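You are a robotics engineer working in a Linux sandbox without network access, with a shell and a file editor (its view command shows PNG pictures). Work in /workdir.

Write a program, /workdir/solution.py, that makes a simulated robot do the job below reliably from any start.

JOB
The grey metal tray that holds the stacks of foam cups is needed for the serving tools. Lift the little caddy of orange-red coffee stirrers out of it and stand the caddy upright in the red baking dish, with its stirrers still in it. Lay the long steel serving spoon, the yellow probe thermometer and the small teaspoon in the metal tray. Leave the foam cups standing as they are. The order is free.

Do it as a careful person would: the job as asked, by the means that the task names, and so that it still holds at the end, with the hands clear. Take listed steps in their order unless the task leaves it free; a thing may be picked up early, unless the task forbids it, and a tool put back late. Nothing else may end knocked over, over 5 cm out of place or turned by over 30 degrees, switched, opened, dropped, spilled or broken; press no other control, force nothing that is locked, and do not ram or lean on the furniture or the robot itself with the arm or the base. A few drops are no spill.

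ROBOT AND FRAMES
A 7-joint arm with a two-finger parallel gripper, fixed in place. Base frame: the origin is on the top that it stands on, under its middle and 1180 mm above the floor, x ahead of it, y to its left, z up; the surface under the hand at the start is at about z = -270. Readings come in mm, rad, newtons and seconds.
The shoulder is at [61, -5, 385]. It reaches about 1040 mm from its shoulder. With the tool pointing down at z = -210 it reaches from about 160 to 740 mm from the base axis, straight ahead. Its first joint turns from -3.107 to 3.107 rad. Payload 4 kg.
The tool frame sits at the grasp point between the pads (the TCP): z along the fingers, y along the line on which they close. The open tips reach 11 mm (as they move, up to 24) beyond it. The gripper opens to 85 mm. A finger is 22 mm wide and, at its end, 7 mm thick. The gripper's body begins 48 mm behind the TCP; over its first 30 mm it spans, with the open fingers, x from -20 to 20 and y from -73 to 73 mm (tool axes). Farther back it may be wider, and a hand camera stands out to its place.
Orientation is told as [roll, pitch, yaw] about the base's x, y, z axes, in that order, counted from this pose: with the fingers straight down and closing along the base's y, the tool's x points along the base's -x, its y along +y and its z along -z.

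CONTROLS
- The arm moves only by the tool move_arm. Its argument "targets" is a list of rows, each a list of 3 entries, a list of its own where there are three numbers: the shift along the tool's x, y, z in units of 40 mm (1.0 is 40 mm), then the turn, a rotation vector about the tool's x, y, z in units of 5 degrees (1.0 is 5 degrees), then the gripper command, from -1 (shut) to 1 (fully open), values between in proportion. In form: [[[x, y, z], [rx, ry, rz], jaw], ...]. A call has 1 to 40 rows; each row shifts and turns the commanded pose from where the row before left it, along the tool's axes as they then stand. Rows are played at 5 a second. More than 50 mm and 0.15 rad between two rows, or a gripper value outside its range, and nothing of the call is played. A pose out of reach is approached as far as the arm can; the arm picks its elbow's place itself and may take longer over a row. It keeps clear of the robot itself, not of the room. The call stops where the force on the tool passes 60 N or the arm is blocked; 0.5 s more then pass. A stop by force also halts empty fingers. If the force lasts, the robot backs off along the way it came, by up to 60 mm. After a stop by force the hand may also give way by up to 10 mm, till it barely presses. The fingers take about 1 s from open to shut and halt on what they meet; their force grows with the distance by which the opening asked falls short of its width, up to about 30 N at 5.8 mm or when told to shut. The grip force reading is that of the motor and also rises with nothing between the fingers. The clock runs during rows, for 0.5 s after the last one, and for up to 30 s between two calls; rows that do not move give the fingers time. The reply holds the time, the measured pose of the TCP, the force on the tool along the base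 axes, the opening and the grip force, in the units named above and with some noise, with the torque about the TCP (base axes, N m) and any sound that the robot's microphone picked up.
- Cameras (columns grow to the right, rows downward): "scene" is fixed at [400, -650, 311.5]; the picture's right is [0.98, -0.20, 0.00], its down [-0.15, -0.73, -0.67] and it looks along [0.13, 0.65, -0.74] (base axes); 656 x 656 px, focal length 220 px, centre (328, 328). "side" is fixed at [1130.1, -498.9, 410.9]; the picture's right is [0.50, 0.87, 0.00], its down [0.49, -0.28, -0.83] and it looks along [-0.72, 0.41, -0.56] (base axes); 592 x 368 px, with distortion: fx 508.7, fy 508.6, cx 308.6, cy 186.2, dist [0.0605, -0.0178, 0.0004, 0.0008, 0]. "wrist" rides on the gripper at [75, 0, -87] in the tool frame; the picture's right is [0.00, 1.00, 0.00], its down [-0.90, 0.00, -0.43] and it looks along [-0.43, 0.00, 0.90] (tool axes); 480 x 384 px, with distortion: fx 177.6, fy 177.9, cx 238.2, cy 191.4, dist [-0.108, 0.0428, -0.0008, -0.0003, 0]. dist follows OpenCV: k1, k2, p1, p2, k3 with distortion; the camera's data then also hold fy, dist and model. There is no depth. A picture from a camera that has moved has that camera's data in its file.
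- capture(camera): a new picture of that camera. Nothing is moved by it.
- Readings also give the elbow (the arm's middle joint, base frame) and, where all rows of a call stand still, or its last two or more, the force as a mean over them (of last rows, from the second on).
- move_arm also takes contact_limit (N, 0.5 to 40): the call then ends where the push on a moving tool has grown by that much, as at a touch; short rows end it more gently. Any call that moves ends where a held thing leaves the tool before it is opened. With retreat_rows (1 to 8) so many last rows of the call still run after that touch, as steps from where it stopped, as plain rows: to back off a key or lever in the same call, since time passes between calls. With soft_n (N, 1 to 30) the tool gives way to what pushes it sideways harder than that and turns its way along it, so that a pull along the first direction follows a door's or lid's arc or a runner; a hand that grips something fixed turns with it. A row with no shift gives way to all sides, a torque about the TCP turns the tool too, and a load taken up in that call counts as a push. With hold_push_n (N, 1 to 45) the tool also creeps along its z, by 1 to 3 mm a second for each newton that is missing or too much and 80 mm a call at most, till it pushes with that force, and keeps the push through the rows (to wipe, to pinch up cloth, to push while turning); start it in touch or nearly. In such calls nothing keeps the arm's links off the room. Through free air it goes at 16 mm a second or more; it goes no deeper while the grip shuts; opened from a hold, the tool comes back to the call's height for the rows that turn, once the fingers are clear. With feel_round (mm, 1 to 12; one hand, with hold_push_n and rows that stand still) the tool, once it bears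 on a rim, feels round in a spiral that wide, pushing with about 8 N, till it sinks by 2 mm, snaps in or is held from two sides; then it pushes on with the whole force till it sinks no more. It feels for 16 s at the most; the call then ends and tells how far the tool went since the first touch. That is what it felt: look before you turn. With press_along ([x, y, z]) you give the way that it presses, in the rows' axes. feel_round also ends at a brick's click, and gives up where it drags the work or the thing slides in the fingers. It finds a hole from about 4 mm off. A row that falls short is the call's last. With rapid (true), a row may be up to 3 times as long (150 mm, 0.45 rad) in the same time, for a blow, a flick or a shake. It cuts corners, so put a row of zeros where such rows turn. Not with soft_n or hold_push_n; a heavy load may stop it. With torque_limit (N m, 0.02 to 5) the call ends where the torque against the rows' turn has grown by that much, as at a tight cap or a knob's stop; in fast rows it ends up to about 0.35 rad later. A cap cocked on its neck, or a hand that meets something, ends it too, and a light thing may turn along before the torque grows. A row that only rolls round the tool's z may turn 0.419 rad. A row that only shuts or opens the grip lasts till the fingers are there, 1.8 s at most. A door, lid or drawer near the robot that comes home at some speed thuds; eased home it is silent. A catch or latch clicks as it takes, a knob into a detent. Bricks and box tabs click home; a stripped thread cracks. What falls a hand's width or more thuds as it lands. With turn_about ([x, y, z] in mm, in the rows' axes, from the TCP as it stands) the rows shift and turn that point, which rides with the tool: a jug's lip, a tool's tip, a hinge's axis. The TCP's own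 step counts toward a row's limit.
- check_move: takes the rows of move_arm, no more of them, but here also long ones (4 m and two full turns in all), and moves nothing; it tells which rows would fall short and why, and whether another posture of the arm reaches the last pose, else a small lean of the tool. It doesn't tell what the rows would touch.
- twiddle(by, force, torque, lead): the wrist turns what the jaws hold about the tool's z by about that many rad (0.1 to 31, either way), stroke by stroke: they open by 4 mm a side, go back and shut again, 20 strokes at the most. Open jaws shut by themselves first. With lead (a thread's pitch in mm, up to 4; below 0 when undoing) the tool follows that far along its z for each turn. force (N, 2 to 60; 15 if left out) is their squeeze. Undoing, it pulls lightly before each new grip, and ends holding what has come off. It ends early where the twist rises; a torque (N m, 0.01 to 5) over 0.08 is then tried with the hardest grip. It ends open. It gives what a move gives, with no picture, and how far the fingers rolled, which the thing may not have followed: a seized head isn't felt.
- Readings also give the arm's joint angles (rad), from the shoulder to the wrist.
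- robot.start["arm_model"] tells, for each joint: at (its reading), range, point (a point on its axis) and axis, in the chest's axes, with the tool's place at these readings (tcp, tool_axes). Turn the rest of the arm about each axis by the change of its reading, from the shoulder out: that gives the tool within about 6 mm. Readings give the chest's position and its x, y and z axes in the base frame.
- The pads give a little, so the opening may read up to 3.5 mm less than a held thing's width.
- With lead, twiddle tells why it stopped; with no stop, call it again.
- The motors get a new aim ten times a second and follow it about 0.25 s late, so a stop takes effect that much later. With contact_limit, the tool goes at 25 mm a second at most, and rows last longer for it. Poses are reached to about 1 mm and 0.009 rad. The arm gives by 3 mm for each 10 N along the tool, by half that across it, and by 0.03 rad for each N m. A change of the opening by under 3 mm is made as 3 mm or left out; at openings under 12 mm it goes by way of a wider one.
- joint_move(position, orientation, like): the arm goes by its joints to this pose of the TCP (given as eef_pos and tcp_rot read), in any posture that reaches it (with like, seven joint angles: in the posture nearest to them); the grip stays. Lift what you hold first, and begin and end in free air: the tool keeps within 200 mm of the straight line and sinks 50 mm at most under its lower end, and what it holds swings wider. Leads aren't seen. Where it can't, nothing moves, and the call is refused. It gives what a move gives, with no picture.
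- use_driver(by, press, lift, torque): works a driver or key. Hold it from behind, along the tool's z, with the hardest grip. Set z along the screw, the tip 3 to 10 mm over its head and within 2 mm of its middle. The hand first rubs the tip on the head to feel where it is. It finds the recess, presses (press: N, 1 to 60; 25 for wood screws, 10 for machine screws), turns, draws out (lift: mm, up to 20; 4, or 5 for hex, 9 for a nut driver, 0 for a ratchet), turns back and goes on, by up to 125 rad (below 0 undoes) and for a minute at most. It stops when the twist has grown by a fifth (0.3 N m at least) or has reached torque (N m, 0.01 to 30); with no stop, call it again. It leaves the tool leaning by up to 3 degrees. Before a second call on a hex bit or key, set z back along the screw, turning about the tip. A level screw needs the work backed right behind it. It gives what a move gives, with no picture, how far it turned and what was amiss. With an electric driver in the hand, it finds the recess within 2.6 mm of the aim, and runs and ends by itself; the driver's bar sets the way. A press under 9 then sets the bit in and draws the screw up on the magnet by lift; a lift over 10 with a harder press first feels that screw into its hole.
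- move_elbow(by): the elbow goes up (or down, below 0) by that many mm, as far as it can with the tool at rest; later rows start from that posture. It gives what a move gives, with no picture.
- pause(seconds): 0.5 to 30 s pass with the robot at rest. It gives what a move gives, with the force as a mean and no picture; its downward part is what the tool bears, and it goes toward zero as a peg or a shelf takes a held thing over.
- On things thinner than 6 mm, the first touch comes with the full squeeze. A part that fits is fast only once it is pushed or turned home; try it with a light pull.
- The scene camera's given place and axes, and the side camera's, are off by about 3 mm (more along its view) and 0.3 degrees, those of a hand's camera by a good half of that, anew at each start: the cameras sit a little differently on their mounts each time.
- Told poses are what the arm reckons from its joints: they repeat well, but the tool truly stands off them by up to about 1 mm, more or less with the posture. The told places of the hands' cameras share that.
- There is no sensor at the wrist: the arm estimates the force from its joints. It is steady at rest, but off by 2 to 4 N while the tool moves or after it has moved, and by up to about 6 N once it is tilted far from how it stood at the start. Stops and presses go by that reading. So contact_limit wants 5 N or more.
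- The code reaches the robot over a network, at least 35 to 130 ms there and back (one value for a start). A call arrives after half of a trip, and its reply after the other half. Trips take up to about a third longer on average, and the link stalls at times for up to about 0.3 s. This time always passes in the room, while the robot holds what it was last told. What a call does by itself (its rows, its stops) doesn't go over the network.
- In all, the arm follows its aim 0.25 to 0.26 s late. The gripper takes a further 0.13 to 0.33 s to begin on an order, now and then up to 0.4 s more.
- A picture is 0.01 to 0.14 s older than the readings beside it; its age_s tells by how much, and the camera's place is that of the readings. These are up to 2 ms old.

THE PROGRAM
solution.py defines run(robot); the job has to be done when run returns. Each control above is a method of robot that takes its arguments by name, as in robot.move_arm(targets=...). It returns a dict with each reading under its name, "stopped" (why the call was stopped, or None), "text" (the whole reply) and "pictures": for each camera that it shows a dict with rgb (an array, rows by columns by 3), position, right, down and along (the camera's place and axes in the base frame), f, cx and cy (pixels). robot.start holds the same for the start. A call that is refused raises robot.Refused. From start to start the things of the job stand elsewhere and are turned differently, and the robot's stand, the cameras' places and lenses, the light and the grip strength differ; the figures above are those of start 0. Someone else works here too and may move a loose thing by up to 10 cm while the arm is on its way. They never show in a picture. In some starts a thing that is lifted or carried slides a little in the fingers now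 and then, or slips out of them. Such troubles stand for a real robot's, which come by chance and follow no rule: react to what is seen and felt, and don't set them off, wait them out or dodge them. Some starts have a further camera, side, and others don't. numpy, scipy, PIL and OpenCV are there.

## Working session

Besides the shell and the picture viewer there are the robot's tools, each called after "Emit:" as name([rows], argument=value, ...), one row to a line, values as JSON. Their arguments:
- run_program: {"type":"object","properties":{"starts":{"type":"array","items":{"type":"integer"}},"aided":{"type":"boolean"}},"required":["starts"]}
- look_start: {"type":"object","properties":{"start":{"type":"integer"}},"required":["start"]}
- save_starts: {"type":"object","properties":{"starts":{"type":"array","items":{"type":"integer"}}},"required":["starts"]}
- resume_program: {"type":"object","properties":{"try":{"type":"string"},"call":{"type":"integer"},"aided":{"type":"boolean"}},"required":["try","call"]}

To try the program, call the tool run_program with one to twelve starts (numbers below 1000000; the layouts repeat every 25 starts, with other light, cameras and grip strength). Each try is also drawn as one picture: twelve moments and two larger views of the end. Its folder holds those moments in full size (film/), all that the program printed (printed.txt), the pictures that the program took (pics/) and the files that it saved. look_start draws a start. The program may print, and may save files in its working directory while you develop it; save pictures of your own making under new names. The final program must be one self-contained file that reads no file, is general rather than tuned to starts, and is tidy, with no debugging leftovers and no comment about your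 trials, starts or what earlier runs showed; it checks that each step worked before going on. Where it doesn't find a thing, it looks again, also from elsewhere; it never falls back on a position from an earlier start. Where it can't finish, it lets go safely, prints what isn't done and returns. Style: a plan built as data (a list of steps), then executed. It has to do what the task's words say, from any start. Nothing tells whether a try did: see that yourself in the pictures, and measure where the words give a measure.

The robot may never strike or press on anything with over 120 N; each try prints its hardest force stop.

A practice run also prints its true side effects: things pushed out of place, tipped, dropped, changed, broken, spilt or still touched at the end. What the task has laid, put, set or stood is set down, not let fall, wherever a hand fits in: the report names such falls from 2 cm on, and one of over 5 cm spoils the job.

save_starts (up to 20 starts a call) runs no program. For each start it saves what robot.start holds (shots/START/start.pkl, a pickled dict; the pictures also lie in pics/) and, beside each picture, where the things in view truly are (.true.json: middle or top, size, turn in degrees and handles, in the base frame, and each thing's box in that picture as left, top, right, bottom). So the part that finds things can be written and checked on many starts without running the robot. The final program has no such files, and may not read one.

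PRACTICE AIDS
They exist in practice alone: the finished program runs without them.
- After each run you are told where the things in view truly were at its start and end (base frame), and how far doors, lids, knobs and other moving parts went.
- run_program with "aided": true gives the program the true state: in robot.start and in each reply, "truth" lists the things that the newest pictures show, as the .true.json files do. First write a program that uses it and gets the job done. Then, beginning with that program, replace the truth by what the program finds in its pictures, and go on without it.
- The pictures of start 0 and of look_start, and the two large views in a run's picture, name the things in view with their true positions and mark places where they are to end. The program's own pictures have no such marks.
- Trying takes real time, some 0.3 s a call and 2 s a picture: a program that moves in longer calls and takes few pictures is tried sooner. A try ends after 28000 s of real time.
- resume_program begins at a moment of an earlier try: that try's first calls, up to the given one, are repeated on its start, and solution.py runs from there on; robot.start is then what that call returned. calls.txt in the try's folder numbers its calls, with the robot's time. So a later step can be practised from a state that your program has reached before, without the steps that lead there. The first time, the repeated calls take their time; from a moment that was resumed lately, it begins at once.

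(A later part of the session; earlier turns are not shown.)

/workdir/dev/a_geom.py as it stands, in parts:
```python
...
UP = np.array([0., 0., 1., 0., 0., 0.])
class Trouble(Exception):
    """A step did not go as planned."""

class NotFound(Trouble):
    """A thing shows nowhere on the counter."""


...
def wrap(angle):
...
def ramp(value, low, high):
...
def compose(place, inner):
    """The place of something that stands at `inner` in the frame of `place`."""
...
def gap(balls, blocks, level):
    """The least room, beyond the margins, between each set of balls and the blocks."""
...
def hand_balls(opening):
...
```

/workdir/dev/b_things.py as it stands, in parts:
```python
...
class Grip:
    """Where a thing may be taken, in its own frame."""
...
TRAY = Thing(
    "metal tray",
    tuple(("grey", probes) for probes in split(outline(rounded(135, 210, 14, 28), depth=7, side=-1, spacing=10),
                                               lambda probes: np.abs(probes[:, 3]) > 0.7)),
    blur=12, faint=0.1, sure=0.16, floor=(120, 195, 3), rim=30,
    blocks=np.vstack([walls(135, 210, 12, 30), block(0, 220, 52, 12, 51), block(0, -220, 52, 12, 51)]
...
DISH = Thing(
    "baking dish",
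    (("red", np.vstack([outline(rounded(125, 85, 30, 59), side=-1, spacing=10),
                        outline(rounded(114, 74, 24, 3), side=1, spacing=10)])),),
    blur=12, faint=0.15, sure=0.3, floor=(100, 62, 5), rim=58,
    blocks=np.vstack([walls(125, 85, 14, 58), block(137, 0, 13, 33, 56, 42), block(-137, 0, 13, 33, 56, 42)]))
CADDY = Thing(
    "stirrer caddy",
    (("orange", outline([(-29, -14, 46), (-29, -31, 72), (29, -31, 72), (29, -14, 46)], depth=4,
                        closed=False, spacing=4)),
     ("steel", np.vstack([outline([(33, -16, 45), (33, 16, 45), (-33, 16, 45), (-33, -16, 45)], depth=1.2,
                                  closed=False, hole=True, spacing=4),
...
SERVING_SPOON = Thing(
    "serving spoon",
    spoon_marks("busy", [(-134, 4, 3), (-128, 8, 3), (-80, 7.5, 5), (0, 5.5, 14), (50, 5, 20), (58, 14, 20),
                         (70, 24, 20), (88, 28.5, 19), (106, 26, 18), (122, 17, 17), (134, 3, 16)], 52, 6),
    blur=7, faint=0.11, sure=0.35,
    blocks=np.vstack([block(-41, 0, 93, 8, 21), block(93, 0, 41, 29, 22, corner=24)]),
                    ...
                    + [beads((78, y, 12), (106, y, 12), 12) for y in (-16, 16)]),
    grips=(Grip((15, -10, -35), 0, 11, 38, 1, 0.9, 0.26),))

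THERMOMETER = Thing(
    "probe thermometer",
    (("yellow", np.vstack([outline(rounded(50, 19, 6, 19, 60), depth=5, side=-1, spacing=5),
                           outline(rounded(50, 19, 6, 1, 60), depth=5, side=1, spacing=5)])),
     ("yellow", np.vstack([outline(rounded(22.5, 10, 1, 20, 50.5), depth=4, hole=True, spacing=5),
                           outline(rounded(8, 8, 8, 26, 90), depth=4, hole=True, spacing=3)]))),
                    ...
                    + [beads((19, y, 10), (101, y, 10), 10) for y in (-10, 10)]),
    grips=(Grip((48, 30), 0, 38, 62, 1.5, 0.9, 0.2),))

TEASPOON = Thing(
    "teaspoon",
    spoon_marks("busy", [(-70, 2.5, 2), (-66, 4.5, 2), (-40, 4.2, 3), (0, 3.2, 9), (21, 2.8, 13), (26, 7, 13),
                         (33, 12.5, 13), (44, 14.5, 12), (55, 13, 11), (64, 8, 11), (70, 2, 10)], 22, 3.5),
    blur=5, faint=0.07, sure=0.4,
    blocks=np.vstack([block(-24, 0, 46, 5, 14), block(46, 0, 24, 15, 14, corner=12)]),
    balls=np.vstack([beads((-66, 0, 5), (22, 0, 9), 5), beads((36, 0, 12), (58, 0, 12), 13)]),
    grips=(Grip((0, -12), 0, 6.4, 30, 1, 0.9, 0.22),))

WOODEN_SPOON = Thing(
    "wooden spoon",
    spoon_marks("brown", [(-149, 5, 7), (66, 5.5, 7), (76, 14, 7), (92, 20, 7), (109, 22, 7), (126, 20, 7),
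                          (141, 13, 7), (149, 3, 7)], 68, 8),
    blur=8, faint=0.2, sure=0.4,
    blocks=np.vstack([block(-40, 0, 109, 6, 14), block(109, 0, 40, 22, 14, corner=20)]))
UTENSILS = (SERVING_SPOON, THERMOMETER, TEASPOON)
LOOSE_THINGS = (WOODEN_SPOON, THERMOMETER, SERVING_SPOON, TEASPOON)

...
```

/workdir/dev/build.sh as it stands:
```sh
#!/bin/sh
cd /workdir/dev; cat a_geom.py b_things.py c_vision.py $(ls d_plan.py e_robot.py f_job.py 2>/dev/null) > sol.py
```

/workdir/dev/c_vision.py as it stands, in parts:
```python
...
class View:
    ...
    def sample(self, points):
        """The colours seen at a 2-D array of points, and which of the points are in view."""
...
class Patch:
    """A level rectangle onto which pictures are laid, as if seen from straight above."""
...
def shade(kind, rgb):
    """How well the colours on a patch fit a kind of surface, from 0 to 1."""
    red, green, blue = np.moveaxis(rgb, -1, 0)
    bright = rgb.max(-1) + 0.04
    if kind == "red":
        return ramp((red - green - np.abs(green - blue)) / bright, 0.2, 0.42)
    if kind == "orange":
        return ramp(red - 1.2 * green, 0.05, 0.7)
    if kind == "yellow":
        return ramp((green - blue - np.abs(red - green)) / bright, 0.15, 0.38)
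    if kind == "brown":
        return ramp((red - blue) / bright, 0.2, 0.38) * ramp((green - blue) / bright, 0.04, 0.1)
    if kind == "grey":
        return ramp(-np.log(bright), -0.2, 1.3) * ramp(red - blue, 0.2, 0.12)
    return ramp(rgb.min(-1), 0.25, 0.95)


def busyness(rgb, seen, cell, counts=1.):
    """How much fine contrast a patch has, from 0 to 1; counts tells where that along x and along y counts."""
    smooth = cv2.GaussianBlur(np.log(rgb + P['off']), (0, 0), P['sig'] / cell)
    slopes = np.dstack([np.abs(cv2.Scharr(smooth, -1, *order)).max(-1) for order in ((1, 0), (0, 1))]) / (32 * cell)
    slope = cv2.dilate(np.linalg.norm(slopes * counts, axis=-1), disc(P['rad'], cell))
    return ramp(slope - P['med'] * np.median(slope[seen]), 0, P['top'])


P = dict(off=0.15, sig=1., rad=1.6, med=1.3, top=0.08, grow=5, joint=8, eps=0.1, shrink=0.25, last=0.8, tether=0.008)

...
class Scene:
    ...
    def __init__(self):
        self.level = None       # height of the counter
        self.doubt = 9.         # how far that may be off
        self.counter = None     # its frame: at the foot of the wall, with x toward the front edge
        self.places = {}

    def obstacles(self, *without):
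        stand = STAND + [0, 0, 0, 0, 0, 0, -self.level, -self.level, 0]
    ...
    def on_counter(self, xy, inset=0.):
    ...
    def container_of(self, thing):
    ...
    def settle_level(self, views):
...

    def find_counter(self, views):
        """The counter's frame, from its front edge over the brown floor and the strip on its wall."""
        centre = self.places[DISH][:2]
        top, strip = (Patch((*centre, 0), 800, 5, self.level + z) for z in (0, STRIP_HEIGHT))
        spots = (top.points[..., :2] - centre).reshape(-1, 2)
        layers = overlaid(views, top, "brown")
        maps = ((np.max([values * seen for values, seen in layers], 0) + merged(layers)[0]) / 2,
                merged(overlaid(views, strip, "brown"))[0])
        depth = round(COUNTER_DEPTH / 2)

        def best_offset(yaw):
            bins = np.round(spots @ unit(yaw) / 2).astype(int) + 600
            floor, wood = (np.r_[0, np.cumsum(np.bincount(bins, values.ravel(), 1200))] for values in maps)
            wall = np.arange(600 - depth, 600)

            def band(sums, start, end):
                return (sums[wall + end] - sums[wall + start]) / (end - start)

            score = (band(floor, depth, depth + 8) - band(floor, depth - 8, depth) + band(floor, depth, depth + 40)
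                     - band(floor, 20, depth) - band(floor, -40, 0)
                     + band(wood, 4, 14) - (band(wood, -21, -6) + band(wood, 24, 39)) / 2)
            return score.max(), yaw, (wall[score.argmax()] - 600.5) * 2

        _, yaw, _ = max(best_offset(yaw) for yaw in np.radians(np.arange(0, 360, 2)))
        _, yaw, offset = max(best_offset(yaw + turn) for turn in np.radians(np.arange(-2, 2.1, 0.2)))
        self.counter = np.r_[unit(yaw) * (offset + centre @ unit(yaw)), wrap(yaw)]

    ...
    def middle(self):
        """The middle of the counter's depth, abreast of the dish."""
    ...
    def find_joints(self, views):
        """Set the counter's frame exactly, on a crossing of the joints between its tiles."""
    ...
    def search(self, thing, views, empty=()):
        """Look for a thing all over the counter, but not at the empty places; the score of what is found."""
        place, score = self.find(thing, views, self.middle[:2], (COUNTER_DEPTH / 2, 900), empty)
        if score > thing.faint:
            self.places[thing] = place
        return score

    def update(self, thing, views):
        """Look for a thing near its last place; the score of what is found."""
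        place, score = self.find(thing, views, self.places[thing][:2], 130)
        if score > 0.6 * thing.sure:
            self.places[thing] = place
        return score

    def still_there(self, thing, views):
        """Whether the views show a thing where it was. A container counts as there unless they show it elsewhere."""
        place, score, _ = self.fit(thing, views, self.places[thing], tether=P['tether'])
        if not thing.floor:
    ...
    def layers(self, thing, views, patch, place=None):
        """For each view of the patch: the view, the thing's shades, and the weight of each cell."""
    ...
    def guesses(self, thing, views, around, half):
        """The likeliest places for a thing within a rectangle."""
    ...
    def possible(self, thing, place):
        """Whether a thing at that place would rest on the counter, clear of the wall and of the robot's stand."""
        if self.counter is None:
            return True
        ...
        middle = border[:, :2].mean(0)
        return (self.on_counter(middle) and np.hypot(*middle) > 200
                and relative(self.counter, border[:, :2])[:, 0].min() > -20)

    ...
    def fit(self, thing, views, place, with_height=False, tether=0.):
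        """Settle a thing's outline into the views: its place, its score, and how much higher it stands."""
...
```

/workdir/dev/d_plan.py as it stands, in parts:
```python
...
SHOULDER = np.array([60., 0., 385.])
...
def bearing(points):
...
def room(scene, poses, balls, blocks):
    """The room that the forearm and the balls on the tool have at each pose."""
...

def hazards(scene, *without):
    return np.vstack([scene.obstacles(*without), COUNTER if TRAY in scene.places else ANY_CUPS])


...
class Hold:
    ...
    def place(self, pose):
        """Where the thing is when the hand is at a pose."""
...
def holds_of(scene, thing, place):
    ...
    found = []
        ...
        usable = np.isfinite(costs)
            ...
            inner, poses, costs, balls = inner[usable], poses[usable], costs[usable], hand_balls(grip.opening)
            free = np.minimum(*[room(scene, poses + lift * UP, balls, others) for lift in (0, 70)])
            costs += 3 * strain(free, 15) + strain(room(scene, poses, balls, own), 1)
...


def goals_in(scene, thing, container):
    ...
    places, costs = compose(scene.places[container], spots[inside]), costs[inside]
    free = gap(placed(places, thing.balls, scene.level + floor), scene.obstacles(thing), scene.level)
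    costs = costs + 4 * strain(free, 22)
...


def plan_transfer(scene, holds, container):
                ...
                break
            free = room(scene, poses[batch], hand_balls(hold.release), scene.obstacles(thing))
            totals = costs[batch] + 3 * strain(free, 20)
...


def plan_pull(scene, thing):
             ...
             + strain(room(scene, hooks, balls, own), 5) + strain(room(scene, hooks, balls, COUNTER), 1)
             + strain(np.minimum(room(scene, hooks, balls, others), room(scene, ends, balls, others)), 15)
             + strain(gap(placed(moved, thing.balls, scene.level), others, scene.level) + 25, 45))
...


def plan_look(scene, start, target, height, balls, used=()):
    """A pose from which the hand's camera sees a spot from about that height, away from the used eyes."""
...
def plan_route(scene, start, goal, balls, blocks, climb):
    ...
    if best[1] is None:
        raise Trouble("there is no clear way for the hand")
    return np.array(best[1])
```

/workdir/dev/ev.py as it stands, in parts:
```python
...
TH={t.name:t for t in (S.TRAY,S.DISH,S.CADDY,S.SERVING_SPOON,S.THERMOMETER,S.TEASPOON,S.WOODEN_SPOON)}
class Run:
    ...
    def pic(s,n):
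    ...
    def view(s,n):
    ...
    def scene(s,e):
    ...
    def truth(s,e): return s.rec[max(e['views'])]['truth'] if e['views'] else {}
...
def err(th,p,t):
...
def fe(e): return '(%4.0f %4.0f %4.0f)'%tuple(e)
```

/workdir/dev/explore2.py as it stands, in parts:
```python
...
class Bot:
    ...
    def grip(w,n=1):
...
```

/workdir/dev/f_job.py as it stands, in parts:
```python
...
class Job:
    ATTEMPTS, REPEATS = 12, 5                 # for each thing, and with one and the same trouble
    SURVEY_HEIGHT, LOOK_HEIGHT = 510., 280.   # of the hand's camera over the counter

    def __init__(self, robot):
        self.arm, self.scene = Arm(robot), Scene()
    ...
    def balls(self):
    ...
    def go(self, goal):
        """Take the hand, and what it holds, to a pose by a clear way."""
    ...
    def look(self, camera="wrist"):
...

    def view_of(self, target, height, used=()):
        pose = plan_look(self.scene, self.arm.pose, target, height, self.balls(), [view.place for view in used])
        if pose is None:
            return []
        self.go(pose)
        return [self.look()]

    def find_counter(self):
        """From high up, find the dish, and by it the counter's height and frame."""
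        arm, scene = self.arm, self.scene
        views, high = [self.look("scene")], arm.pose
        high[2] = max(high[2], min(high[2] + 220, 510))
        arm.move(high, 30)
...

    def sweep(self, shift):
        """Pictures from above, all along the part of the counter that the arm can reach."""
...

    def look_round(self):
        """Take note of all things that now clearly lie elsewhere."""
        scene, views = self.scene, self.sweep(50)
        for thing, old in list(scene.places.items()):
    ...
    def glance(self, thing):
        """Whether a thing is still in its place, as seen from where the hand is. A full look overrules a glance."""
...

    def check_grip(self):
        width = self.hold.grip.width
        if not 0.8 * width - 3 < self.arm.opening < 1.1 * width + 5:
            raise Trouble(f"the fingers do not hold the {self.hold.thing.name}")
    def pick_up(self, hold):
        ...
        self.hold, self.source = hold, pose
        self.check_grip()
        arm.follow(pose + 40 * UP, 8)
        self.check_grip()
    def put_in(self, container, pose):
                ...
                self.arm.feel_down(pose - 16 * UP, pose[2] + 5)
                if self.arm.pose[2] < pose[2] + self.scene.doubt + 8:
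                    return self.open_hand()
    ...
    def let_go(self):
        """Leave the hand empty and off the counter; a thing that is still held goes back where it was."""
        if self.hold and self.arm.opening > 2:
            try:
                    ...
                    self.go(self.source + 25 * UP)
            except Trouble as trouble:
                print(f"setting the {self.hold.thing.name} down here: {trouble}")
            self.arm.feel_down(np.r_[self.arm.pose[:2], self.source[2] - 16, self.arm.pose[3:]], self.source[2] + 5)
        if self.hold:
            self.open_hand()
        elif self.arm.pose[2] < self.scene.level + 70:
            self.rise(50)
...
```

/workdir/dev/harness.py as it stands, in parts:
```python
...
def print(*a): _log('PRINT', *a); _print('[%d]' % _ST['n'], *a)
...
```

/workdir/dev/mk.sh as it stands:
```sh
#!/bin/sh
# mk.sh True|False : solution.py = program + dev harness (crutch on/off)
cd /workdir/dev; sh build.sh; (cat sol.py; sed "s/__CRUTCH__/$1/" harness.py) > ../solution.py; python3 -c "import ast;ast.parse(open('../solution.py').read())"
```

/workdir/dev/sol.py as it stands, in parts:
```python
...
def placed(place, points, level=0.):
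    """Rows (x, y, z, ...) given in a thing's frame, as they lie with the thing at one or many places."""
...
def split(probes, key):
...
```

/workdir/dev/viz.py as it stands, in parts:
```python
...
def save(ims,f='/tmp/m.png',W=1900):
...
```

```bash
cd /workdir/dev; rm -f /tmp/m.png; python3 v6.py 012_start104 thermo search; python3 -c "
from PIL import Image
i=Image.open('/tmp/m.png');i.resize((i.width*3//4,i.height*3//4)).save('/tmp/m.png')"
```

```text
(no output)
```

View /tmp/m.png

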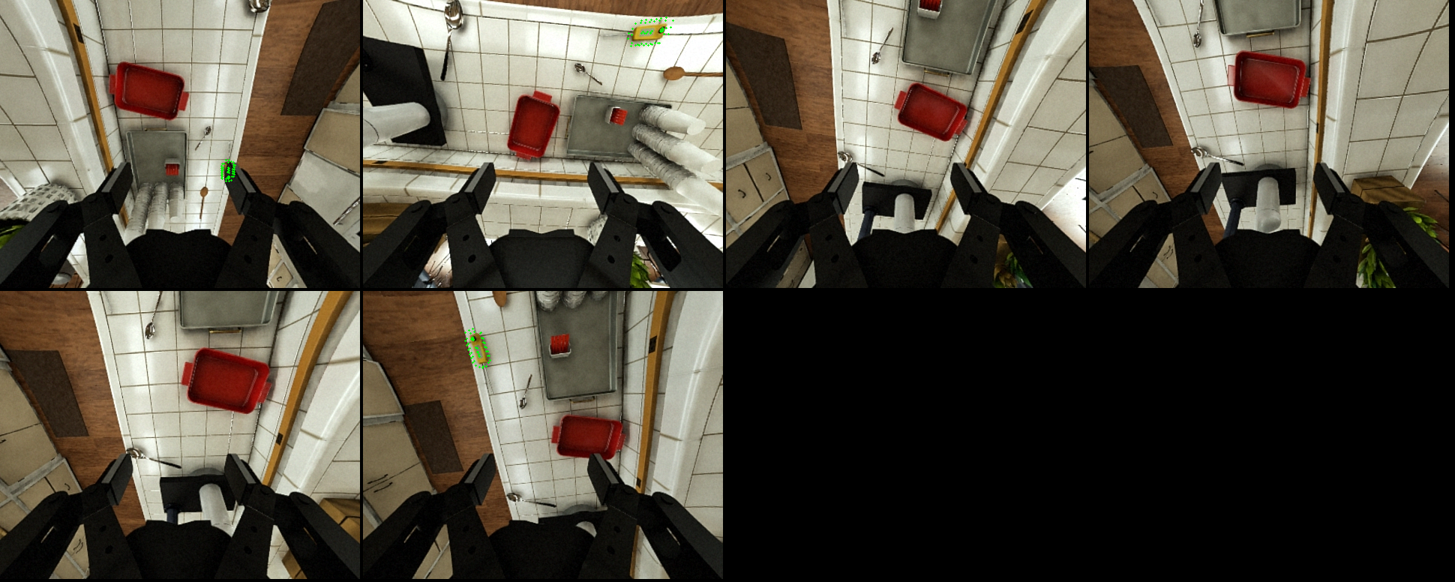

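```bash
cd /workdir/dev; grep -E '^\[(4[4-9]|5[0-2]) ' ../runs/012_start121/log.txt | cut -c1-130 | grep -v PRINT; python3 v6.py 012_start121 serving search; python3 - <<'E'
from PIL import Image
import glob
i=Image.open('/tmp/m.png');i=i.resize((i.width*3//4,i.height*3//4))
from ev import *
R=Run('012_start121');ns=[n for n in R.rec if n in (70,71,72,73,80)];print(ns)
o=Image.new('RGB',(i.width,i.height+384));o.paste(i,(0,0))
for k,n in enumerate(ns[-3:]): o.paste(Image.fromarray(R.pic(n)['rgb']),(k*484,i.height))
o.save('/tmp/m.png')
E
```

```text
[44 102s] move 4  (120 446 51)(1.44 0.30 0.01) w 84.7 F (-0 0 -0) q (1.4 0.9 -0.0 2.2 0.0 -0.2 -0.0)  
[45 103s] move 6  (120 447 116)(1.44 0.30 0.01) w 84.7 F (-0 0 0) q (1.4 0.7 -0.0 2.2 0.0 0.0 -0.0)  
[46 106s] hop 0.64 (113 397 187)(1.44 -0.00 0.00) w 84.7 F (0 0 -1) q (1.4 0.5 -0.0 2.0 0.0 0.6 -0.0)  
[47 106s] update stirrer caddy 1 r 0.41 score 0.41 err (2.1 -0.5 -0.3) tz (28.0, 0) 0.5s 
[49 106s] still_there baking dish 2 r 1.00 score 0.61 err (-2.2 -0.6 0.8) tz (5.0, 0) 0.5s 
[49 106s] REFUSED (127 366 264) (1.4 0.3 -0.0 2.0 0.0 0.8 -0.0) it found no way there; nothing moved
[50 114s] move 6  (126 366 264)(1.38 -0.00 0.00) w 84.7 F (-1 0 0) q (1.3 0.3 -0.1 2.0 0.0 0.8 -0.0)  
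[51 115s] hop 0.23 (140 334 341)(1.33 -0.00 0.00) w 84.7 F (-1 1 0) q (1.3 0.2 -0.1 1.9 0.0 1.1 -0.0)  
[52 116s] hop 0.24 (153 303 417)(1.27 0.01 0.00) w 84.7 F (-0 0 -1) q (1.2 0.0 -0.0 1.8 0.0 1.3 0.0)  
[70, 73, 80]
```

View /tmp/m.png

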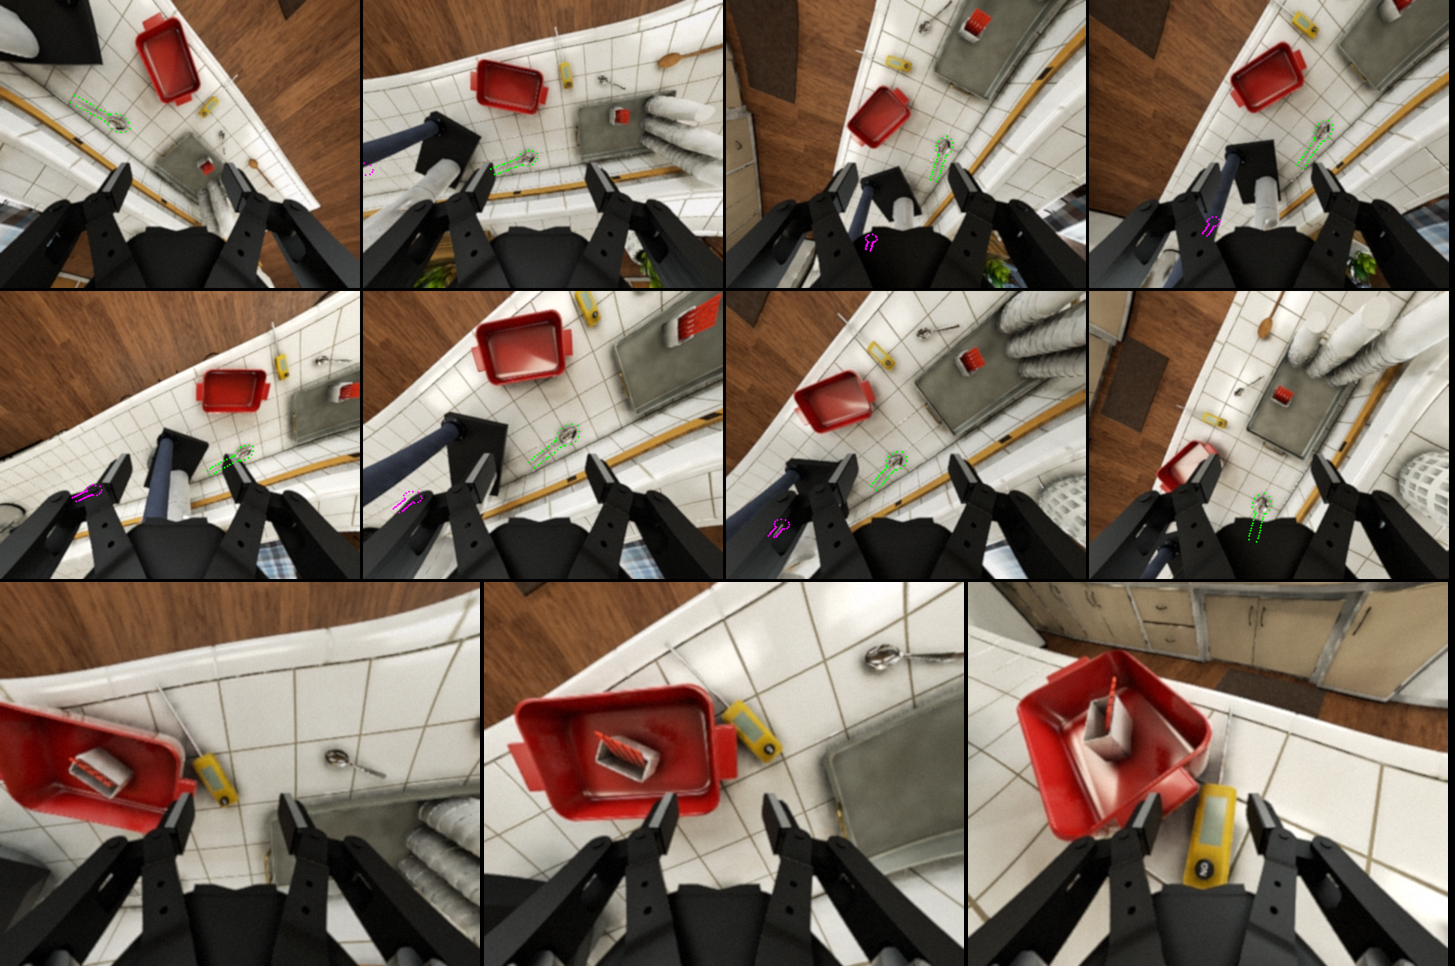

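```bash
cd /workdir/dev; cat > q.py <<'E'
from ev import *
import viz,cv2,sys
ims=[]
for arg in sys.argv[1:]:
    name,key,cnt=arg.split(':');th=[t for k,t in TH.items() if key in k][0]
    R=Run(name);e=[e for e in R.ev if e['op']=='search' and e['thing']==th.name][0];sc=R.scene(e);T=R.truth(e)[th.name];V=[R.view(n) for n in e['views']]
    print(name,'%.2f'%sc.fit(th,V,T)[1],[ (fe(err(th,g,T)),round(sc.fit(th,V,g)[1],2)) for g in sc.guesses(th,V,sc.middle[:2],(S.COUNTER_DEPTH/2,900))])
    P=S.Patch((*T[:2],sc.counter[2]),160,1.6,sc.level+10);L=sc.layers(th,V,P)
    for v,sh,w in sorted(L,key=lambda l:-l[2].mean())[:int(cnt)]:
        b=np.dstack([list(sh.values())[0]*255]*3);b[w==0]=(0,0,90);rgb=v.sample(P.points)[0];ims.append(np.vstack([np.clip(rgb*220,0,255),b]).astype('u1'))
        if th is S.THERMOMETER: print(v.sample(S.placed(T,np.array([[20.,0,19],[50,15,19],[50,-15,19],[104,0,19],[0,80,0]]),sc.level)[None])[0].round(2).tolist())
viz.save(ims,W=1700)
E
rm -f /tmp/m.png; python3 q.py 012_start104:thermo:3 012_start121:serving:5
```

```text
012_start104 0.05 [('(  46   75  -65)', 0.04), ('(   9  -41   25)', 0.07), ('( 161   31 -154)', 0.05), ('( 122   81 -109)', 0.04), ('( 175   -9 -165)', 0.03), ('(  20   52  -39)', 0.04), ('(  30  -55   21)', 0.03)]
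[[[1.0299999713897705, 0.8700000047683716, 0.23000000417232513], [1.059999942779541, 1.0199999809265137, 0.8500000238418579], [0.8999999761581421, 0.800000011920929, 0.3400000035762787], [0.6899999976158142, 0.5899999737739563, 0.30000001192092896], [0.6299999952316284, 0.4399999976158142, 0.2800000011920929]]]
[[[0.9200000166893005, 0.7699999809265137, 0.25], [0.9100000262260437, 0.7699999809265137, 0.23000000417232513], [0.8700000047683716, 0.7200000286102295, 0.1899999976158142], [0.8399999737739563, 0.8100000023841858, 0.75], [0.5400000214576721, 0.36000001430511475, 0.23000000417232513]]]
[[[0.14000000059604645, 0.14000000059604645, 0.14000000059604645], [0.17000000178813934, 0.18000000715255737, 0.1599999964237213], [0.18000000715255737, 0.1599999964237213, 0.11999999731779099], [0.15000000596046448, 0.1599999964237213, 0.14000000059604645], [0.6200000047683716, 0.4099999964237213, 0.25]]]
012_start121 0.11 [('(-864  372  -14)', 0.16), ('(-863  376  167)', 0.13), ('(-810  370   -7)', 0.12), ('(-789  364  163)', 0.07), ('( 143  297  -36)', 0.11), ('( 142  293  141)', 0.1), ('(-830  367  178)', 0.09)]
```

View /tmp/m.png

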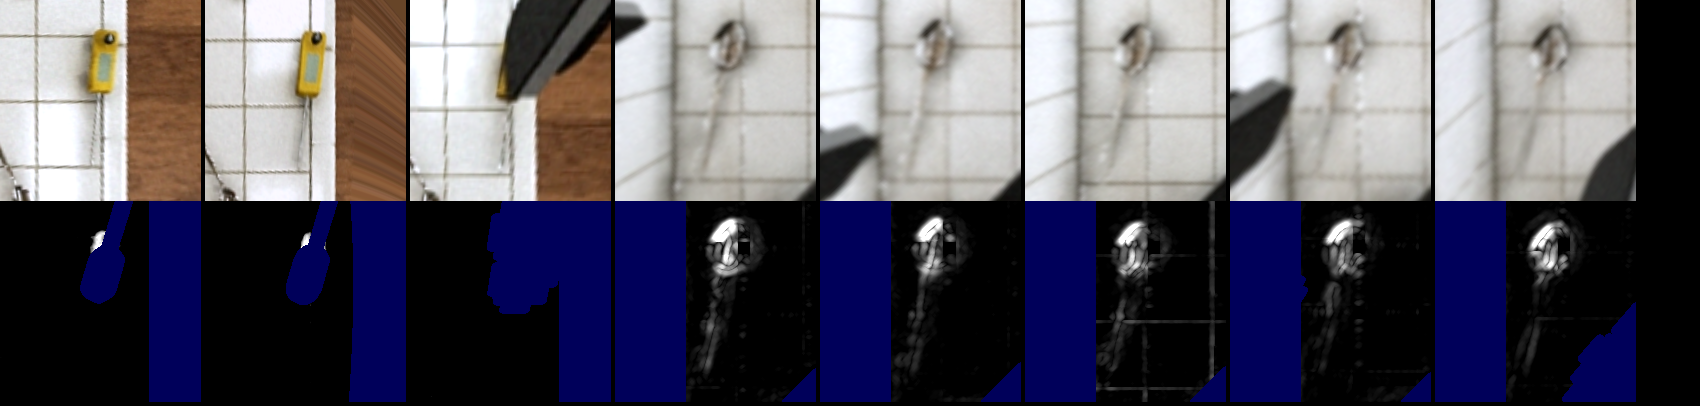

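```bash
cd /workdir/dev; python3 - <<'E'
s=open('c_vision.py').read()
s=s.replace('''        return ramp((red - blue) / bright, 0.2, 0.38) * ramp((green - blue) / bright, 0.04, 0.1)
''','''        warm = ramp((red - blue) / bright, 0.2, 0.38) * ramp((green - blue) / bright, 0.04, 0.1)
        return warm * (1 - shade("yellow", rgb))
''')
s=s.replace("0, P['top'])\n","0, P['top']) ** P['pow']\n").replace("P = dict(","P = dict(pow=1., ")
s=s.replace('''        self.places = {}
''','''        self.places = {}
        self.certain = set()    # the things that have been seen clearly at their places
''',1)
s=s.replace('''        if score > thing.faint:
            self.places[thing] = place
        return score

    def update''','''        if score > thing.faint:
            self.places[thing] = place
        if score > thing.sure:
            self.certain.add(thing)
        return score

    def search_loose(self, views, empty):
        """Look anew for the loose things that are not certain, so that a wrong guess at one cannot hide another."""
        lost = [thing for thing in LOOSE_THINGS if thing not in self.certain]
        self.places = {thing: place for thing, place in self.places.items() if thing not in lost}
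        for thing in lost:
            self.search(thing, views, empty.get(thing, ()))

    def update''')
s=s.replace('''clear of the wall and of the robot's stand."""''','''clear of the wall and in front of the robot."""''')
s=s.replace('''        return (self.on_counter(middle) and np.hypot(*middle) > 200
''','''        return (self.on_counter(middle) and 200 < np.hypot(*middle) < 1400 and abs(np.arctan2(*middle[::-1])) < 2.1
''')
open('c_vision.py','w').write(s)
s=open('b_things.py').read()
s=s.replace("LOOSE_THINGS = (WOODEN_SPOON, THERMOMETER, SERVING_SPOON, TEASPOON)","LOOSE_THINGS = (CADDY, THERMOMETER, WOODEN_SPOON, SERVING_SPOON, TEASPOON)")
s=s.replace("grips=(Grip((15, -10, -35), 0, 11, 38, 1, 0.9, 0.26),))","grips=(Grip((15, -10, -35), 0, 11, 38, 1, 0.9, 0.26), Grip((15, 30, -20, -60), 0, 11, 28, 1, 0.9, 0.26)))")
s=s.replace("grips=(Grip((48, 30), 0, 38, 62, 1.5, 0.9, 0.2),))","grips=(Grip((48, 30), 0, 38, 62, 1.5, 0.9, 0.2), Grip((48, 66, 26, 84), 0, 38, 54, 1.5, 0.9, 0.2)))")
s=s.replace("grips=(Grip((0, -12), 0, 6.4, 30, 1, 0.9, 0.22),))","grips=(Grip((0, -12), 0, 6.4, 30, 1, 0.9, 0.22), Grip((0, -20, -40), 0, 6.4, 22, 1, 0.9, 0.22)))")
open('b_things.py','w').write(s)
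s=open('d_plan.py').read()
s=s.replace("free = np.minimum(*[room(scene, poses + lift * UP, balls, others) for lift in (0, 70)])","free = room_above(scene, poses, balls, others)")
s=s.replace("free = room(scene, poses[batch], hand_balls(hold.release), scene.obstacles(thing))","free = room_above(scene, poses[batch], hand_balls(hold.release), scene.obstacles(thing))")
s=s.replace("np.minimum(room(scene, hooks, balls, others), room(scene, ends, balls, others))","np.minimum(*[room_above(scene, poses, balls, others) for poses in (hooks, ends)])")
s=s.replace('''def hazards(''','''def room_above(scene, poses, balls, blocks):
    """The least room on the way straight down to each pose: the blocks count as reaching that much lower."""
    return room(scene, poses, balls, blocks - [0, 0, 0, 0, 0, 0, 70, 0, 0])


def hazards(''')
s=s.replace("free = gap(placed(places, thing.balls, scene.level + floor), scene.obstacles(thing), scene.level)","free = gap(placed(places, thing.balls, scene.level + floor), scene.obstacles(thing), scene.level)")
open('d_plan.py','w').write(s)

s=open('f_job.py').read()
old=s[s.index("    def view_of(self"):s.index("    def find_counter(self")]
s=s.replace(old,'''    def view_of(self, target, height, used=()):
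        """A list with a picture of a spot, or without one where the hand cannot go for it."""
        pose = plan_look(self.scene, self.arm.pose, target, height, self.balls(), [view.place for view in used])
        if pose is None:
            return []
        try:
            self.go(pose)
        except NoWay:
            return []
        return [self.look()]

''')
old=s[s.index("    def sweep(self"):s.index("    def look_round(self")]
s=s.replace(old,'''    def sweep(self, across, shift):
        """Pictures from above, in a row along the part of the counter that the arm can reach."""
        scene = self.scene
        spots = [compose(scene.middle, (across, shift + along, 0)) for along in range(-920, 921, 230)]
        spots = [spot for spot in spots if 240 < np.hypot(*(spot[:2] - SHOULDER[:2])) < 1000
                 and abs(wrap(bearing(spot) - bearing(scene.places[DISH]))) < 1.6 and abs(bearing(spot)) < 1.9]
        if spots and np.hypot(*(spots[0] - self.arm.pose[:3])[:2]) > np.hypot(*(spots[-1] - self.arm.pose[:3])[:2]):
            spots.reverse()
        return [view for spot in spots for view in self.view_of(spot, self.SURVEY_HEIGHT)]

    def survey(self):
        """Find all things. The tray is believed at once only if the caddy is seen in it."""
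        scene = self.scene
        views = self.find_counter()
        for row in self.SWEEPS:
            views += self.sweep(*row)
            scene.settle_level(views)
            scene.find_counter(views)
            scene.find_joints(views[1:])
            scene.places, scene.certain = {DISH: scene.places[DISH]}, set()
            if scene.search(TRAY, views) > TRAY.sure:
                scene.search_loose(views[1:], {})
                if CADDY in scene.places and scene.container_of(CADDY) is TRAY:
                    return
        if TRAY not in scene.certain:
            raise NotFound(f"the {TRAY.name} is not in sight")

    def inspect(self, thing):
        """Whether close looks show a thing at or near its supposed place. More looks that agree may be fainter."""
        scene, views = self.scene, []
        for higher, needed, hopeless in ((0, 1, 0), (0, 0.9, 0.4), (110, 0.8, 0.5), (-50, 0.7, 0.6), (0, 0.7, 1)):
            aim = scene.places[thing]
            views += self.view_of(aim, self.LOOK_HEIGHT + higher + 130 * (thing is TRAY), views)
            clearness = scene.update(thing, views[-2:]) / thing.sure
            if clearness > needed and np.hypot(*(scene.places[thing] - aim)[:2]) < 35:
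                scene.certain.add(thing)
                return True
            if clearness < hopeless:
                break
        scene.certain.discard(thing)
        return False

    def locate(self, thing):
        """Find a thing in fresh pictures: near where it was, or else anywhere on the counter."""
        scene = self.scene
        if thing in scene.places and self.inspect(thing):
            return
        for row in self.SWEEPS:
            views, empty = self.sweep(*row), []
            for _ in range(3):
                if thing.floor:
                    scene.search(thing, views, empty)
                else:
                    scene.search_loose(views, {thing: empty})
                if thing not in scene.places:
                    break
                empty.append(scene.places[thing])
                if self.inspect(thing):
                    return
        raise NotFound(f"the {thing.name} is not in sight")

''')
s=s.replace("self.sweep(50)","self.sweep(*self.SWEEPS[0])")
s=s.replace("   # of the hand's camera over the counter\n","   # of the hand's camera over the counter\n    SWEEPS = ((30, 0), (190, 115), (-110, 60))   # rows of pictures: how far across and along the counter\n")
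s=s.replace('''            self.check_grip()
            if self.glance(container):''','''            self.check_grip(rolled=self.hold.thing in UTENSILS)
            if self.glance(container):''')
s=s.replace('''    def check_grip(self):
        width = self.hold.grip.width
        if not 0.8 * width - 3 < self.arm.opening < 1.1 * width + 5:''','''    def check_grip(self, rolled=False):
        """See that the fingers hold their thing; with rolled, it may have rolled onto a thinner side."""
        width = self.hold.grip.width
        if not (1 if rolled else 0.8 * width - 3) < self.arm.opening < 1.1 * width + 5:''')
s=s.replace("if self.arm.pose[2] < pose[2] + self.scene.doubt + 8:","if self.arm.pose[2] < pose[2] + 18:")
s=s.replace("if self.hold and self.arm.opening > 2:","if self.hold and self.arm.opening > 1:")
s=s.replace('''            except Trouble as trouble:
                print(f"{thing.name}: {trouble}")
                self.let_go()
                troubles[str(trouble)] += 1
                if troubles[str(trouble)] >= (2 if isinstance(trouble, NotFound) else self.REPEATS):
''','''            except Trouble as trouble:
                print(f"{thing.name}: {trouble}")
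                self.let_go()
                troubles[str(trouble)] += 1
                if isinstance(trouble, NotFound) or troubles[str(trouble)] >= self.REPEATS:
''')
open('f_job.py','w').write(s)
s=open('a_geom.py').read()
s=s.replace('''class NotFound(Trouble):''','''class NoWay(Trouble):
    """The hand has no clear way to a pose."""


class NotFound(Trouble):''')
open('a_geom.py','w').write(s)
s=open('d_plan.py').read()
s=s.replace('raise Trouble("there is no clear way','raise NoWay("there is no clear way')
open('d_plan.py','w').write(s)
E
sh build.sh
for p in 1 0.6; do echo pow $p; python3 e1.py '011_start8[248],011_start76,012_start12[013],012_start104,012_start11[79]' serv,tea search,update,confirm pow=$p; done
```

```text
pow 1
serving spoon confirm              n 11 wrong 0 true min 0.16 med 0.44 | false med 0.03 max 0.07 | margin 0.16 | err max (   5    6    1)
serving spoon search               n 10 wrong 2 true min 0.11 med 0.35 | false med 0.18 max 0.34 | margin -0.08 | err max (   7    5    5)
serving spoon update               n 16 wrong 5 true min -0.00 med 0.49 | false med 0.26 max 0.43 | margin -0.43 | err max (   4    4    2)
serving spoon update tray          n  8 wrong 0 true min 0.46 med 0.52 | false med 0.26 max 0.29 | margin 0.18 | err max (   5    3    1)
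teaspoon confirm                   n 10 wrong 0 true min 0.13 med 0.26 | false med 0.01 max 0.03 | margin 0.12 | err max (   5    3    1)
teaspoon search                    n 10 wrong 0 true min 0.23 med 0.40 | false med 0.18 max 0.26 | margin 0.10 | err max (   5    4    2)
teaspoon update                    n 10 wrong 0 true min 0.48 med 0.57 | false med 0.32 max 0.36 | margin 0.22 | err max (   5    3    1)
teaspoon update tray               n 10 wrong 0 true min 0.55 med 0.62 | false med 0.31 max 0.35 | margin 0.24 | err max (   4    3    1)
pow 0.6
serving spoon confirm              n 11 wrong 0 true min 0.12 med 0.37 | false med 0.03 max 0.07 | margin 0.12 | err max (   5    6    1)
serving spoon search               n 10 wrong 2 true min 0.14 med 0.33 | false med 0.18 max 0.34 | margin -0.08 | err max (   8    4    5)
serving spoon update               n 16 wrong 5 true min -0.00 med 0.42 | false med 0.23 max 0.37 | margin -0.37 | err max (   4    4    1)
serving spoon update tray          n  8 wrong 0 true min 0.39 med 0.46 | false med 0.23 max 0.26 | margin 0.15 | err max (   5    3    1)
teaspoon confirm                   n 10 wrong 0 true min 0.10 med 0.21 | false med 0.02 max 0.05 | margin 0.09 | err max (   5    3    1)
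teaspoon search                    n 10 wrong 0 true min 0.24 med 0.36 | false med 0.14 max 0.25 | margin 0.12 | err max (   5    4    2)
teaspoon update                    n 10 wrong 0 true min 0.37 med 0.45 | false med 0.30 max 0.32 | margin 0.12 | err max (   5    3    1)
teaspoon update tray               n 10 wrong 0 true min 0.45 med 0.54 | false med 0.31 max 0.34 | margin 0.14 | err max (   4    3    1)
```

```bash
cd /workdir/dev; python3 - <<'E'
s=open('c_vision.py').read()
s=s.replace(" ** P['pow']","").replace("pow=1., ","")
s=s.replace('''        if score > thing.faint:
            self.places[thing] = place
        if score > thing.sure:''','''        if score > thing.faint / 2:
            self.places[thing] = place
        if score > thing.sure:''')
open('c_vision.py','w').write(s)
s=open('b_things.py').read()
s=s.replace("blur=8, faint=0.2, sure=0.4,","blur=8, faint=0.4, sure=0.4,")
open('b_things.py','w').write(s)
s=open('f_job.py').read()
s=s.replace("""    SURVEY_HEIGHT, LOOK_HEIGHT = 510., 280.   # of the hand's camera over the counter
    SWEEPS = ((30, 0), (190, 115), (-110, 60))   # rows of pictures: how far across and along the counter
""","""    SURVEY_HEIGHT, LOOK_HEIGHT = 510., 280.   # of the hand's camera over the counter
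    SWEEPS = ((30, 0, SURVEY_HEIGHT), (170, 115, 400.), (-110, 60, 400.))   # across, along and over the counter
""")
s=s.replace("def sweep(self, across, shift):","def sweep(self, across, shift, height):").replace("self.view_of(spot, self.SURVEY_HEIGHT)]","self.view_of(spot, height)]")
open('f_job.py','w').write(s)
E
sh mk.sh False
```

```text
(no output)
```

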